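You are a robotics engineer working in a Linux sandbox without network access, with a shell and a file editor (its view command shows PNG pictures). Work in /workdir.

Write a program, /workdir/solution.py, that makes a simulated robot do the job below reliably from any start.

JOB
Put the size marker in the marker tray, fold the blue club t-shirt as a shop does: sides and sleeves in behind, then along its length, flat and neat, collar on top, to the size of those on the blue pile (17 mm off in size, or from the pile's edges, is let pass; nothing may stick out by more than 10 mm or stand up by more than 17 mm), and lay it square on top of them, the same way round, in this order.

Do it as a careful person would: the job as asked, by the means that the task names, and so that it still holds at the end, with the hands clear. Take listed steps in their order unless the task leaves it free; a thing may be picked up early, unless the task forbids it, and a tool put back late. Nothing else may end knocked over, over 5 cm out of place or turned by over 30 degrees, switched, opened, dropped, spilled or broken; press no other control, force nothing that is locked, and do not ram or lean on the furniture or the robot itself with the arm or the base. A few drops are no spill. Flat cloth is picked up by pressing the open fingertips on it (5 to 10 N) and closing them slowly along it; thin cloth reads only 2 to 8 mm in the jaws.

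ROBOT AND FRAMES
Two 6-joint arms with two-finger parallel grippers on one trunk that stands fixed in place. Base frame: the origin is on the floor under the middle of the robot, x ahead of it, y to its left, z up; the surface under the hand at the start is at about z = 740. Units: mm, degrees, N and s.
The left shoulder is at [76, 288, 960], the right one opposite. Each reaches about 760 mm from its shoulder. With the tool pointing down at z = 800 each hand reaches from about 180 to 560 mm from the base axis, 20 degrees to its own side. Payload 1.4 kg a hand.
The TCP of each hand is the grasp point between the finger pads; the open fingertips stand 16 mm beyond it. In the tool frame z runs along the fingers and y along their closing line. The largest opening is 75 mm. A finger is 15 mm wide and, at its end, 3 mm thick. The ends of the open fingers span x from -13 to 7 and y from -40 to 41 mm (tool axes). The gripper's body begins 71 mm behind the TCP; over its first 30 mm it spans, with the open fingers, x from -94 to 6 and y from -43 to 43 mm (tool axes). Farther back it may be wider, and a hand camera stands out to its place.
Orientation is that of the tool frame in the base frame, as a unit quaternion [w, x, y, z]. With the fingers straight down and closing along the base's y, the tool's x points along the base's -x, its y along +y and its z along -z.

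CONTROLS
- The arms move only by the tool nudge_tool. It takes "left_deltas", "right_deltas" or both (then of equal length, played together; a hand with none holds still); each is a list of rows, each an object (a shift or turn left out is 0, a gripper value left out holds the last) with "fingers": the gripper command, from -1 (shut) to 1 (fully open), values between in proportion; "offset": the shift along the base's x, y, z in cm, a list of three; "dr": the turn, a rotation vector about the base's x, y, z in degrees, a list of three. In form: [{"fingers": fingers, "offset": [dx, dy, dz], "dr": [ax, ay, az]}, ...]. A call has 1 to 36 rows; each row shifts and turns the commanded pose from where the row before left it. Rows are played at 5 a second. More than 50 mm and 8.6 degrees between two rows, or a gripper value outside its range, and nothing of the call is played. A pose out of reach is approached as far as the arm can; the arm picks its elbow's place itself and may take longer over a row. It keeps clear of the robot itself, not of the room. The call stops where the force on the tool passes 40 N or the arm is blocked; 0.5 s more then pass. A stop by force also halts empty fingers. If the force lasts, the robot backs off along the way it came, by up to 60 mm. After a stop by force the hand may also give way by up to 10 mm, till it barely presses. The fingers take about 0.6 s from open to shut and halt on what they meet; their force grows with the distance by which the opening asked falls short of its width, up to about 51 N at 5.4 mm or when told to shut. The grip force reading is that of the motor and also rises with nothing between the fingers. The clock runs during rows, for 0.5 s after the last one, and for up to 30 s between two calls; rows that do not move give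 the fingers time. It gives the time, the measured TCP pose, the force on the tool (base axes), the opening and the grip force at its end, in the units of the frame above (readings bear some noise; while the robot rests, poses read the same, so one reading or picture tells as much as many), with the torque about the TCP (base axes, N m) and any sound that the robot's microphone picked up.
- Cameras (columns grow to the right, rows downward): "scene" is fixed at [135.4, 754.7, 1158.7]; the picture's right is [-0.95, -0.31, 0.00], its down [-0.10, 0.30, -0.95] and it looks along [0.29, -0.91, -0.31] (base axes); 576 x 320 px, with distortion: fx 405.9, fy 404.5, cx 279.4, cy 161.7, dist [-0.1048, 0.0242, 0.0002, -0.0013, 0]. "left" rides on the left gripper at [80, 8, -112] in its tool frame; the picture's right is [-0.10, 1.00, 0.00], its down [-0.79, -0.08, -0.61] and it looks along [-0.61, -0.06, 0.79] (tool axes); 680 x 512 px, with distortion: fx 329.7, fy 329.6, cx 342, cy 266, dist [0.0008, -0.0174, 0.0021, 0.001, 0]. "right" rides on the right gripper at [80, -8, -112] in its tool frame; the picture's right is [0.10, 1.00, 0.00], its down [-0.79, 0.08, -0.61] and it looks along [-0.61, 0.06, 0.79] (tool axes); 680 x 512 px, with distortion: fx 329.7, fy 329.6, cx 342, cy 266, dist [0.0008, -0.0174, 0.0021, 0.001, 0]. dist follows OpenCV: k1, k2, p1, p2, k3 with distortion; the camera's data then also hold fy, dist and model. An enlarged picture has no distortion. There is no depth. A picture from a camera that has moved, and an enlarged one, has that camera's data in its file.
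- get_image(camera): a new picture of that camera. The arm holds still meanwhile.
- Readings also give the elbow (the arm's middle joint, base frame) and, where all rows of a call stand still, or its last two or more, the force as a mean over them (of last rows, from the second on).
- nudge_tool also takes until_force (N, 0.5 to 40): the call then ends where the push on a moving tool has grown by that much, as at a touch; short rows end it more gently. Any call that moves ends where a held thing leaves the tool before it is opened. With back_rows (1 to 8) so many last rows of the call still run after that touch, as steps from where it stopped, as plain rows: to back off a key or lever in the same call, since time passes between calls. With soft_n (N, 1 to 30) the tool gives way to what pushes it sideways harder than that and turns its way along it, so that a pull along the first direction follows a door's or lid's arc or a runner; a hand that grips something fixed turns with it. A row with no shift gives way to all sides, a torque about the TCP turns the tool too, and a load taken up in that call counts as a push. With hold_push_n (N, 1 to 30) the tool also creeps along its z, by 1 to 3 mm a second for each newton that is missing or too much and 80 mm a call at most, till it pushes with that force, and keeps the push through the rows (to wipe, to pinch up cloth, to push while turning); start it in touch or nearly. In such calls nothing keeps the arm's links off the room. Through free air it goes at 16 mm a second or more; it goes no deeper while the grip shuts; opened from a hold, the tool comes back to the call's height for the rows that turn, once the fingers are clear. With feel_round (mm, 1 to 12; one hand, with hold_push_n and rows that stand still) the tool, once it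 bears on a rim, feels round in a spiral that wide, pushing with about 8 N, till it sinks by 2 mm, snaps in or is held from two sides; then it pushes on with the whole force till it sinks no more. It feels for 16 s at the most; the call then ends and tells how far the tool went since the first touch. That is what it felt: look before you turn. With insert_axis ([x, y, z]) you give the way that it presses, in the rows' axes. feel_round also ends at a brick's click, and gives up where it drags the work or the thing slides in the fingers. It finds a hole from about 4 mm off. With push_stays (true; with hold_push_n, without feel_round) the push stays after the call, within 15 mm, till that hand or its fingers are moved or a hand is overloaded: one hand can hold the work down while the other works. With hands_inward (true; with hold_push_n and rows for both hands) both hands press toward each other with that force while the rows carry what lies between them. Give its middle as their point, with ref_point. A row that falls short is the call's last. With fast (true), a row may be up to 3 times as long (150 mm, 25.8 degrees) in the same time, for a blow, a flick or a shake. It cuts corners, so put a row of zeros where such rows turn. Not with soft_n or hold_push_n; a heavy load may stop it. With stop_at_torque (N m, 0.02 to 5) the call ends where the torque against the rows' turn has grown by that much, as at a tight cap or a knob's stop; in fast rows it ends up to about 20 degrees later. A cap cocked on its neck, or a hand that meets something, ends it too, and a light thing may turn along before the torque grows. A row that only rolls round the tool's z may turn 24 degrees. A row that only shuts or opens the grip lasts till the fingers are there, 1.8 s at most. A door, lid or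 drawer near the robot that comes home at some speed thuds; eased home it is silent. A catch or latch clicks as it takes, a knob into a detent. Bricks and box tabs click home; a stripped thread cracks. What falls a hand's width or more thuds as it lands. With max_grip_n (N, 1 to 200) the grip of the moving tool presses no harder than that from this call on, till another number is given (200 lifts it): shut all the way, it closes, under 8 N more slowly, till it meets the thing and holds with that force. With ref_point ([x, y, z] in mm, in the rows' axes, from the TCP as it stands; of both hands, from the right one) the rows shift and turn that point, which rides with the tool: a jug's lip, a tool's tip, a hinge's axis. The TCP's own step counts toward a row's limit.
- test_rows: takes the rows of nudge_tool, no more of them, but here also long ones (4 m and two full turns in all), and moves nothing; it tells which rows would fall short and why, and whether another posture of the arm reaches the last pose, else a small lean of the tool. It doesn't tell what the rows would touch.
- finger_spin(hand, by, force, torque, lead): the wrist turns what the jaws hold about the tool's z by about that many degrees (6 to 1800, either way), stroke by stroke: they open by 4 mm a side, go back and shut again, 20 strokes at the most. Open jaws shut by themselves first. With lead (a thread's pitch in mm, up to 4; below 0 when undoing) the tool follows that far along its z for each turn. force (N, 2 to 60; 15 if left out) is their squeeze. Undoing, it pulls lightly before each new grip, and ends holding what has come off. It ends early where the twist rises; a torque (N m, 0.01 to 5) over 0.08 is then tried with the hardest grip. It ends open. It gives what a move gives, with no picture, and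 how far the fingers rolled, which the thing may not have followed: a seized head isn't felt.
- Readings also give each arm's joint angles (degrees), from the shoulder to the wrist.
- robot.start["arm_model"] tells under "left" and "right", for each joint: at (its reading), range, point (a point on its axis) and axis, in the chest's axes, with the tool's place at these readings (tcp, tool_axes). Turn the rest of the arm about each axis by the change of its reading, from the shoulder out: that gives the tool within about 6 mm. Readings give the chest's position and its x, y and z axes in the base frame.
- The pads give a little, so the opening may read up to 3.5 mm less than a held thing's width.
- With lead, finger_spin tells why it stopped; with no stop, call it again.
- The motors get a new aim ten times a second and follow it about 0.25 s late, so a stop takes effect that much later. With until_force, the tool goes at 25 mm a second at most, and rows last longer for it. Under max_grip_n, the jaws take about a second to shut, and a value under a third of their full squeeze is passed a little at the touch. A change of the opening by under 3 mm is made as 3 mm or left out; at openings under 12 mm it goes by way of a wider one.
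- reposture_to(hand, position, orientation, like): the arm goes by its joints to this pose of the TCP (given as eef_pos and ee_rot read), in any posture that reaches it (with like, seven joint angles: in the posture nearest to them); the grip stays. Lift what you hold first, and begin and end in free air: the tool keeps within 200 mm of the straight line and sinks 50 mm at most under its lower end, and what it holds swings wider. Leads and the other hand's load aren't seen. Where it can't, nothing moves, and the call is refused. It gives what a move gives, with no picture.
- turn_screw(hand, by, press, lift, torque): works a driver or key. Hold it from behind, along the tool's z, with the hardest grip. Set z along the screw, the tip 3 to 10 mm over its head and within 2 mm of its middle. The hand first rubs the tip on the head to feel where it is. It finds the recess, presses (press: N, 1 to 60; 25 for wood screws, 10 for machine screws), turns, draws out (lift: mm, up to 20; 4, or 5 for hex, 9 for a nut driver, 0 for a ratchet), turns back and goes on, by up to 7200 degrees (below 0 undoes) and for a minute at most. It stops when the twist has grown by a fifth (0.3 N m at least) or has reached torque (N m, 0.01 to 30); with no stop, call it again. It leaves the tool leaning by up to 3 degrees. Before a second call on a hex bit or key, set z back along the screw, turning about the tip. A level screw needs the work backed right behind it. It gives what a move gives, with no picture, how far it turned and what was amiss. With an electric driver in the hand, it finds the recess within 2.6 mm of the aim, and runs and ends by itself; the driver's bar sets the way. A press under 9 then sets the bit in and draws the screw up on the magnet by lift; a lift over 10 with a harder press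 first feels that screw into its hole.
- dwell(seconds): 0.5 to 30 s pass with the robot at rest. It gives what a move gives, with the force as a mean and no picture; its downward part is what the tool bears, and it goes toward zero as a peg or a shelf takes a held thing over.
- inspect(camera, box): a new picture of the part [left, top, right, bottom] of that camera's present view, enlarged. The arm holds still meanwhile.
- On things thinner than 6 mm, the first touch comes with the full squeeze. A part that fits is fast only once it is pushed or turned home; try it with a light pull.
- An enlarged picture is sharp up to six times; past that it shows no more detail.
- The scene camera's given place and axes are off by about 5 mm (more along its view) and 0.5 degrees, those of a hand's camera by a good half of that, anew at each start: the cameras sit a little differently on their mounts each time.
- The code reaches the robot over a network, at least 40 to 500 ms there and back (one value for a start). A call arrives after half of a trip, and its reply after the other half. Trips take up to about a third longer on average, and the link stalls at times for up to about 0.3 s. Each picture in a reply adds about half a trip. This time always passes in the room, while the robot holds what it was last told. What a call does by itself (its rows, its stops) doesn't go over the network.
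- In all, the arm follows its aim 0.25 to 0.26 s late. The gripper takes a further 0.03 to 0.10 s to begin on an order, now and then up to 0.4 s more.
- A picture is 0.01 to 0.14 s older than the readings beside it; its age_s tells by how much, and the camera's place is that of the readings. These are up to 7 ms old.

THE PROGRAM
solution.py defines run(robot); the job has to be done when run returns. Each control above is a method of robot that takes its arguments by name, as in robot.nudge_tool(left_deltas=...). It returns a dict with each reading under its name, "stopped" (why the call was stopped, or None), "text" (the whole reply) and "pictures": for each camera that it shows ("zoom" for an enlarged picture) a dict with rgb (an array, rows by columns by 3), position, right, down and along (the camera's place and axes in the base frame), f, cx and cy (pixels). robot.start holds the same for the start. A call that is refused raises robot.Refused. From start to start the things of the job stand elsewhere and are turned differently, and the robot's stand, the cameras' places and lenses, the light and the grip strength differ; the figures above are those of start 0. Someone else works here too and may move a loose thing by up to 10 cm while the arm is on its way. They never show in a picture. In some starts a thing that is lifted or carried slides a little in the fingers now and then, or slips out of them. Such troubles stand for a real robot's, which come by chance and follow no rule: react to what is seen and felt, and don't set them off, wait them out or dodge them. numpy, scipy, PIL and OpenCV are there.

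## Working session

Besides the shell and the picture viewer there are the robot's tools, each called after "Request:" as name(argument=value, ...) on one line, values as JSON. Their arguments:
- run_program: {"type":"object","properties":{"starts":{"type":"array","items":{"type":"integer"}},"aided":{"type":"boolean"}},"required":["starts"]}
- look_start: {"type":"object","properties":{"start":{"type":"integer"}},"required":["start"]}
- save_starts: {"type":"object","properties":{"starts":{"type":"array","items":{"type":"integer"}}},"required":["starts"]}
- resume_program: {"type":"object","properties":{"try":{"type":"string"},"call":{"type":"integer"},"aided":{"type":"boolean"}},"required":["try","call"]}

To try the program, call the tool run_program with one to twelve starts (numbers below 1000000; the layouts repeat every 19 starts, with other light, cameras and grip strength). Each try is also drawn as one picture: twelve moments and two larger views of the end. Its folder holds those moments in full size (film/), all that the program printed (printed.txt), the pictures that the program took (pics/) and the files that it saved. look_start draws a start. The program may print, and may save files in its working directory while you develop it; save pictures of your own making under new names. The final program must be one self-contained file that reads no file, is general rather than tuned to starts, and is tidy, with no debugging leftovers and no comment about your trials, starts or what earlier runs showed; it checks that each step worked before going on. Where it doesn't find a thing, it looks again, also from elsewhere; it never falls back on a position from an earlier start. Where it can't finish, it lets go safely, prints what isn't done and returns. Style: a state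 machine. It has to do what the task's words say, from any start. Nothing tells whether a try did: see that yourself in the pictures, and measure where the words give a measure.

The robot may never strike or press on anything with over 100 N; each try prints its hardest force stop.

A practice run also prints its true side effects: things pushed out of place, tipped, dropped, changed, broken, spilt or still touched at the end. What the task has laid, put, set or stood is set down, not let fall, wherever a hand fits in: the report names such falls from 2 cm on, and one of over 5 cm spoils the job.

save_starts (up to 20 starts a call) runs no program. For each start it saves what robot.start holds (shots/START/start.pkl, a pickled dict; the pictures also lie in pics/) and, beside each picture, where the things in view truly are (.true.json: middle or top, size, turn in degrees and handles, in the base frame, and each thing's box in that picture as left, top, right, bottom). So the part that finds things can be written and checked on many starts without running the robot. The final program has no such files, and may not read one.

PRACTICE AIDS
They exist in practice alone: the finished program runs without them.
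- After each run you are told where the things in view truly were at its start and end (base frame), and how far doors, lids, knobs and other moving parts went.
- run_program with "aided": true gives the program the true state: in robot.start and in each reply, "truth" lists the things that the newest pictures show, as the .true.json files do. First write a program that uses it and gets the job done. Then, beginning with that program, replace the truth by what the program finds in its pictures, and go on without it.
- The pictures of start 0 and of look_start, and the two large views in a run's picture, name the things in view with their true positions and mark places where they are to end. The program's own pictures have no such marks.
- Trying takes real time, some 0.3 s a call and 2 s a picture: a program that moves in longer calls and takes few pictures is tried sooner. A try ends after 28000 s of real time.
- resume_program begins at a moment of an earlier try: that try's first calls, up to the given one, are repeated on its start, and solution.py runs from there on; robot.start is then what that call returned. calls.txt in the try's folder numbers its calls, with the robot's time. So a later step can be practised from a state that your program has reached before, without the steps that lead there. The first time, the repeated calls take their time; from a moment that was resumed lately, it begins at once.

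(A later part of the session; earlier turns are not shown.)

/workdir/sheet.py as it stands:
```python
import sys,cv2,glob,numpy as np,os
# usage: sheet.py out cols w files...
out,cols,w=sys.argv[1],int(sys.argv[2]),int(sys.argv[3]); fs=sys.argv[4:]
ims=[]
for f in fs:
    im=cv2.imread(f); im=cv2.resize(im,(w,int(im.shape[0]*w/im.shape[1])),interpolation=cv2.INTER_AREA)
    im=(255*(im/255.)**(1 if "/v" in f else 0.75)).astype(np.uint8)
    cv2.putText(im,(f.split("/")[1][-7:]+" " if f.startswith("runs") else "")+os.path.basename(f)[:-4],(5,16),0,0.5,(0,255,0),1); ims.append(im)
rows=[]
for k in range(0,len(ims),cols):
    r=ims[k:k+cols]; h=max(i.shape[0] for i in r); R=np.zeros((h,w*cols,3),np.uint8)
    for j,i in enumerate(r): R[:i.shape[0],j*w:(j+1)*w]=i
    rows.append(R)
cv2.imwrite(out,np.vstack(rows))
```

View /workdir/tmp/a.png

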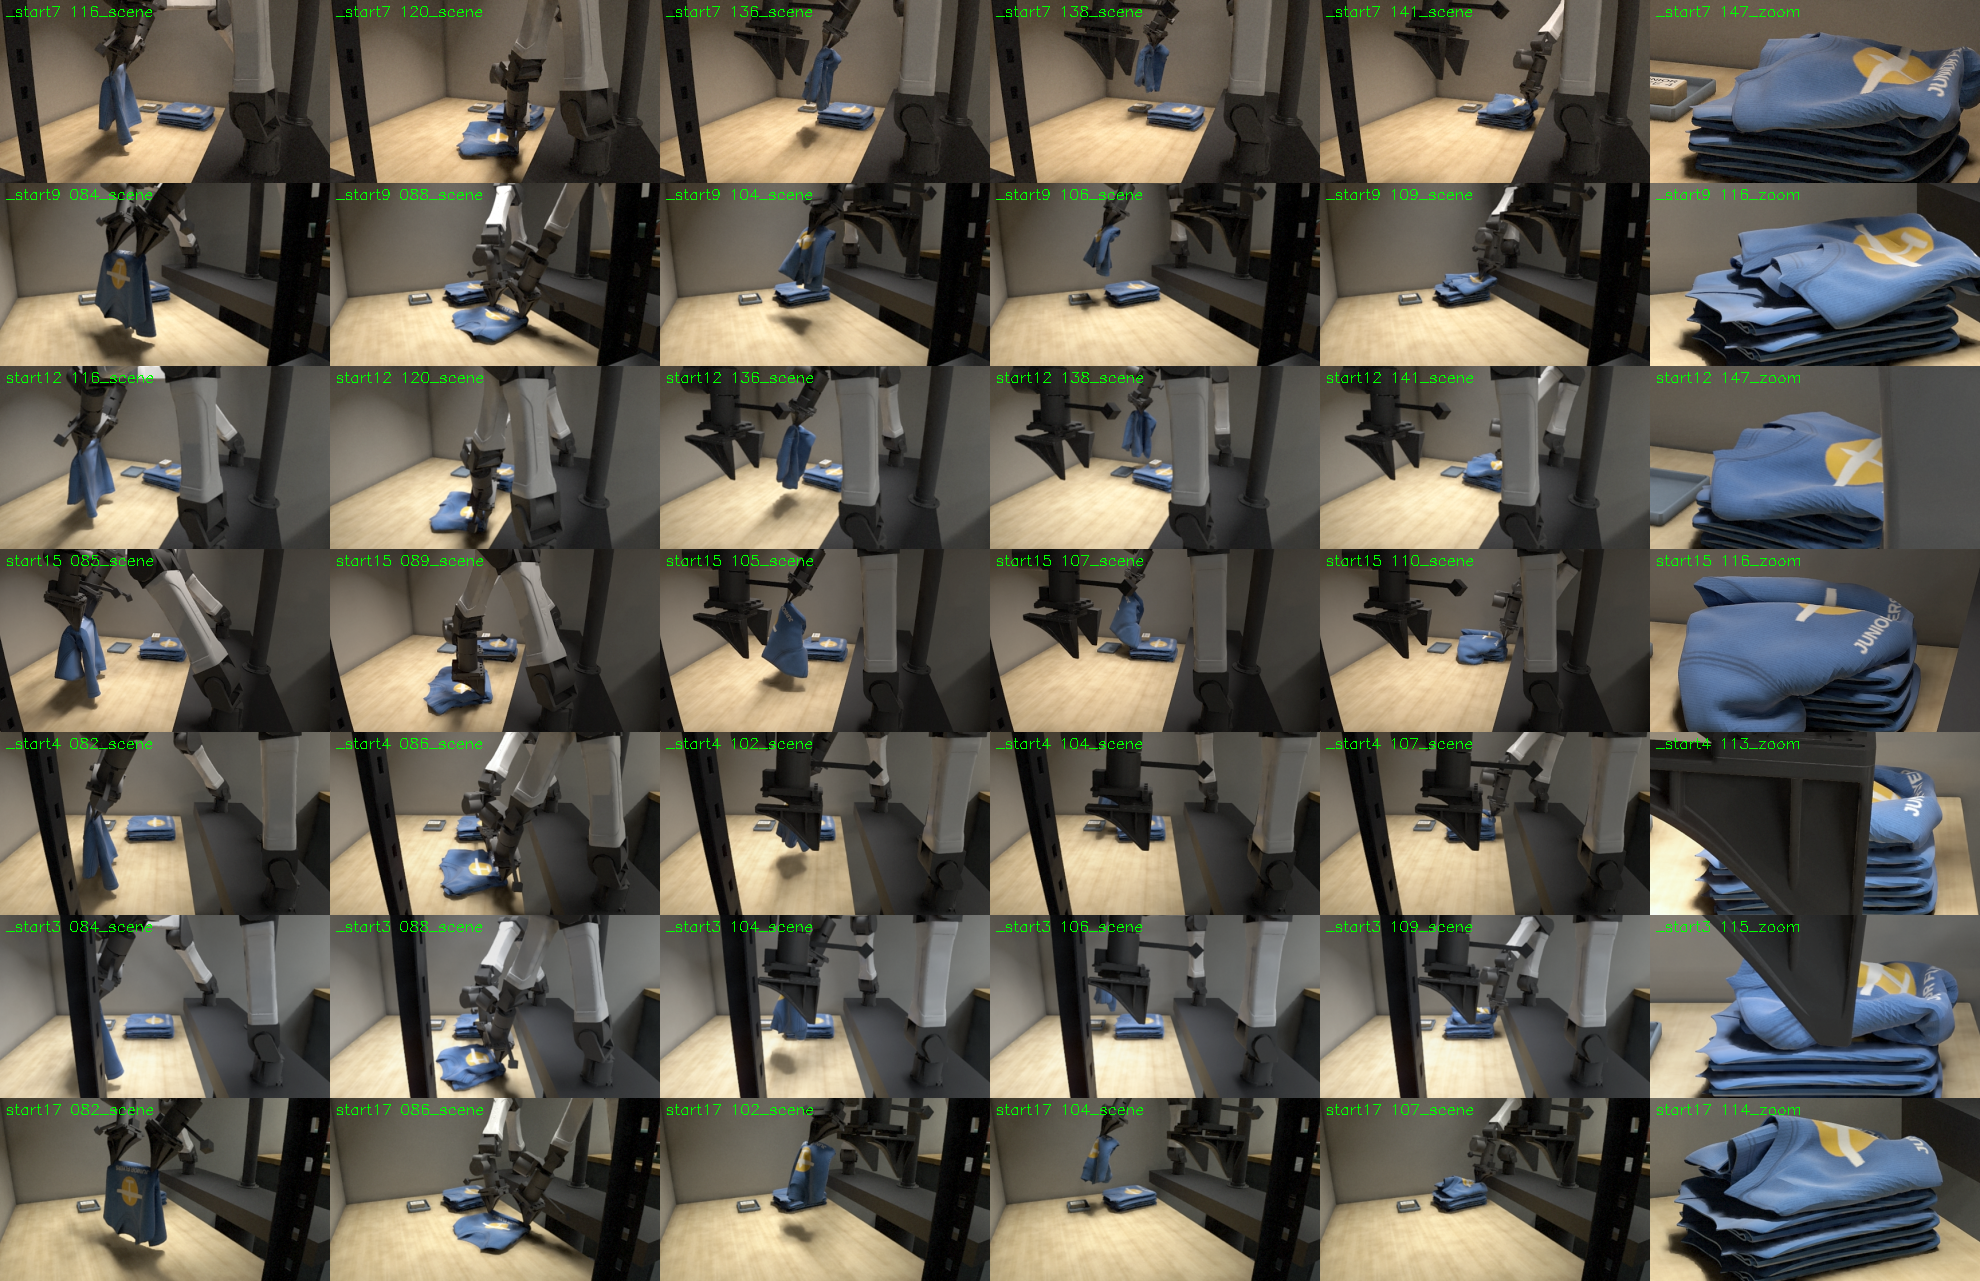

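```bash
cd /workdir && for r in runs/013*; do echo "$r $(grep VARIANT $r/log.txt): $(for k in v1 v2 v3 v4 v5; do grep -B400 "^found $k" $r/log.txt | grep truth | tail -1 | sed 's/.*centre=\[[0-9-]*, [0-9-]*, \([0-9]*\)\] top_z=\([0-9]*\).*/\1,\2/'; done | tr '\n' ' ') end $(grep truth $r/log.txt | tail -1 | cut -c9-50)"; done; grep -h "pinch" runs/013*/log.txt | grep -v "36, 'right': 36" | cut -c1-190; ls runs/013_start17/pics | grep png | tail -32 | tr '\n' ' '; python3 sheet.py tmp/a.png 3 640 runs/013_start17/pics/{080_left,081_right,082_scene,083_left,084_right,086_scene,092_left,093_right}.png runs/013_start9/pics/084_scene.png
```

```text
runs/013_start0 VARIANT 7: 742,747 744,761 746,765 746,762  end  centre=[454, 59, 747] top_z=771 own_corne
runs/013_start12 VARIANT 6: 742,749 744,761 747,768 746,766 754,778  end  centre=[334, -292, 822] top_z=853 own_cor
runs/013_start14 VARIANT 2: 742,747 744,759 747,764 746,762 746,765  end  centre=[466, -334, 791] top_z=843 own_cor
runs/013_start15 VARIANT 8: 742,747 744,764 746,765 746,763 752,784  end  centre=[326, -298, 817] top_z=860 own_cor
runs/013_start17 VARIANT 5: 743,763 745,763 747,767 746,764 754,779  end  centre=[312, -292, 823] top_z=874 own_cor
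runs/013_start18 VARIANT 3: 742,748 745,766 747,768 747,766 754,792  end  centre=[351, -285, 820] top_z=852 own_cor
runs/013_start3 VARIANT 9: 742,748 745,764 747,767 747,767 755,789  end  centre=[305, -259, 824] top_z=867 own_cor
runs/013_start4 VARIANT 0: 742,747 744,761 746,763 746,764 754,782  end  centre=[366, -306, 822] top_z=862 own_cor
runs/013_start7 VARIANT 1: 742,747 744,761 746,768 746,768 756,788  end  centre=[303, -211, 821] top_z=854 own_cor
runs/013_start9 VARIANT 4: 742,747 744,761 746,760 746,760 755,778  end  centre=[293, -263, 818] top_z=850 own_cor
61 [pinch {'left': 30, 'right': 30} push7 n3 wait6] t=135.6 rt=27  | l [438.8 110.4 744.9] F[-3  3 10] w5.6 g36.4 | r [505.4 -46.4 740.7] F[-4 -4  8] w0.0 g39.5
62 [pinch {'left': 30, 'right': 30} push7 n3 wait6] t=136.7 rt=9  | l [442.7 109.8 745.6] F[-2  2  7] w30.2 g0.0 | r [516.8 -42.1 741.4] F[ 4  0 11] w29.9 g0.1
68 [pinch {'left': 30, 'right': 30} push7 n3 wait6] t=144.1 rt=25  | l [441.3 110.9 745. ] F[-4  2 11] w5.2 g40.2 | r [505.9 -45.2 740.9] F[-5 -4  6] w0.0 g38.8
69 [pinch {'left': 30, 'right': 30} push7 n3 wait6] t=145.2 rt=10  | l [445.  109.4 745.4] F[-2  2  7] w30.1 g0.1 | r [516.3 -41.4 741.7] F[2 1 6] w29.9 g0.0
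75 [pinch {'left': 30, 'right': 30} push7 n3 wait6] t=153.3 rt=37  | l [458.7 121.4 743.6] F[-3  2 10] w3.1 g51.3 | r [503.7 -47.2 740.6] F[-2 -1  8] w0.0 g35.4
76 [pinch {'left': 30, 'right': 30} push7 n3 wait6] t=154.5 rt=9  | l [461.9 120.4 744.1] F[ 1  2 10] w29.9 g0.1 | r [514.9 -42.8 741.7] F[ 4  0 10] w29.9 g0.0
87 [pinch {'left': 56, 'right': 56} push7 n3 wait6] t=196.5 rt=126  | l [440.4 109.3 745.7] F[-2  3 10] w8.4 g9.3 | r [475.7 -10.9 744.1] F[-2 -2  8] w6.2 g36.6
106 [pinch {'right': 44} push7 n3 wait6] t=234.3 rt=48  | r [285.5  20.9 740.7] F[0 1 9] w6.2 g14.8
86 [pinch {'left': 30, 'right': 30} push7 n3 wait6] t=171.3 rt=59  | l [453.6 118.6 743.2] F[-1  1  9] w3.4 g55.9 | r [498.4 -41.4 740.5] F[ 0 -1  8] w0.0 g10.5
87 [pinch {'left': 30, 'right': 30} push7 n3 wait6] t=172.3 rt=10  | l [457.1 117.4 743.6] F[-2  2  7] w29.4 g0.1 | r [509.9 -36.9 741.6] F[ 3 -1  8] w29.8 g0.0
93 [pinch {'left': 30, 'right': 30} push7 n3 wait6] t=179.0 rt=13 stopped in row 7 (right hand): the held thing left the tool; the comma | l [447.6 117.2 742.5] F[-1  1  4] w19.8 g0.4 | r [5
112 [pinch {'right': 36} push7 n3 wait6] t=211.5 rt=50  | r [292.1  -9.3 740.1] F[-2 -2  9] w4.0 g11.7
60 [pinch {'left': 34, 'right': 34} push7 n3 wait6] t=151.8 rt=66  | l [437.7 124.9 740.2] F[0 0 8] w4.2 g11.8 | r [479.1 -28.3 742.8] F[4 2 9] w3.6 g16.7
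79 [pinch {'right': 36} push7 n3 wait6] t=184.8 rt=21  | r [291.8  -5.4 741.9] F[1 2 9] w4.5 g49.9
60 [pinch {'left': 40, 'right': 40} push7 n3 wait6] t=143.3 rt=90  | l [424.1 129.8 745.1] F[-1  2  9] w4.7 g54.1 | r [468.5  -7.2 742.5] F[2 0 8] w5.9 g19.3
79 [pinch {'right': 36} push7 n3 wait6] t=179.1 rt=57  | r [271.7   3.3 742.7] F[-1 -1  9] w6.2 g19.1
86 [pinch {'left': 34, 'right': 34} push7 n3 wait6] t=173.5 rt=33  | l [436.2 146.4 740.6] F[-3  1  7] w3.5 g59.5 | r [456.7 -20.4 741.3] F[4 2 8] w0.0 g46.1
87 [pinch {'left': 34, 'right': 34} push7 n3 wait6] t=174.8 rt=12  | l [432.8 149.9 740.5] F[ 4 -1  9] w34.3 g0.1 | r [456.6 -26.5 741.6] F[ 3 -1 11] w33.9 g0.2
93 [pinch {'left': 34, 'right': 34} push7 n3 wait6] t=192.0 rt=101  | l [434.3 142.7 740.7] F[0 0 8] w3.5 g60.0 | r [469.   -5.5 742.1] F[ 4  3 10] w3.3 g16.0
112 [pinch {'right': 44} push7 n3 wait6] t=224.4 rt=45  | r [270.4  33.5 741.6] F[0 3 9] w5.3 g59.8
61 [pinch {'left': 40, 'right': 40} push10 n3 wait6] t=126.8 rt=75  | l [448.9  99.6 742.7] F[ 0  3 11] w4.2 g13.3 | r [480.8   1.6 739.9] F[ 1 -1 12] w5.8 g10.7
80 [pinch {'right': 44} push7 n3 wait6] t=158.6 rt=63  | r [290.7  24.  741.4] F[2 2 8] w7.0 g12.9
60 [pinch {'left': 40, 'right': 40} push7 n3 wait6] t=127.8 rt=75  | l [452.7 128.4 744.5] F[ 0  1 10] w5.2 g12.5 | r [501.6 -26.5 742.5] F[-2 -2  9] w5.2 g10.4
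79 [pinch {'right': 44} push7 n3 wait6] t=161.7 rt=61  | r [301.8   4.9 741.6] F[0 0 9] w7.0 g13.0
87 [pinch {'left': 56, 'right': 56} push7 n3 wait6] t=173.9 rt=38  | l [437.3 122.9 744.4] F[-1  2 10] w5.0 g51.1 | r [483.3 -11.7 743.7] F[-1 -1  7] w4.2 g56.5
106 [pinch {'right': 70} push7 n3 wait6] t=204.2 rt=29  | r [295.1  17.  742.5] F[0 0 8] w5.3 g57.1
61 [pinch {'left': 40, 'right': 40} push10 n3 wait6] t=134.1 rt=80  | l [446.7 107.1 744. ] F[-1  2 12] w6.7 g21.8 | r [482.   -5.7 742.8] F[ 1  1 13] w5.5 g11.1
80 [pinch {'right': 70} push7 n3 wait6] t=167.5 rt=60  | r [310.5  16.8 743.3] F[2 1 8] w7.8 g23.5
017_zoom.png 026_left.png 027_right.png 030_left.png 031_right.png 043_left.png 044_right.png 046_left.png 047_right.png 060_left.png 062_right.png 069_left.png 070_right.png 073_left.png 074_right.png 079_left.png 080_right.png 082_scene.png 083_left.png 084_right.png 086_scene.png 090_left.png 091_right.png 095_right.png 100_right.png 102_scene.png 104_scene.png 105_right.png 107_scene.png 108_right.png 113_right.png 114_zoom.png [ WARN:0@0.009] global loadsave.cpp:275 findDecoder imread_('runs/013_start17/pics/080_left.png'): can't open/read file: check file path/integrity
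Traceback (most recent call last):
  File "/workdir/sheet.py", line 6, in <module>
    im=cv2.imread(f); im=cv2.resize(im,(w,int(im.shape[0]*w/im.shape[1])),interpolation=cv2.INTER_AREA)
                                              ^^^^^^^^
AttributeError: 'NoneType' object has no attribute 'shape'
```

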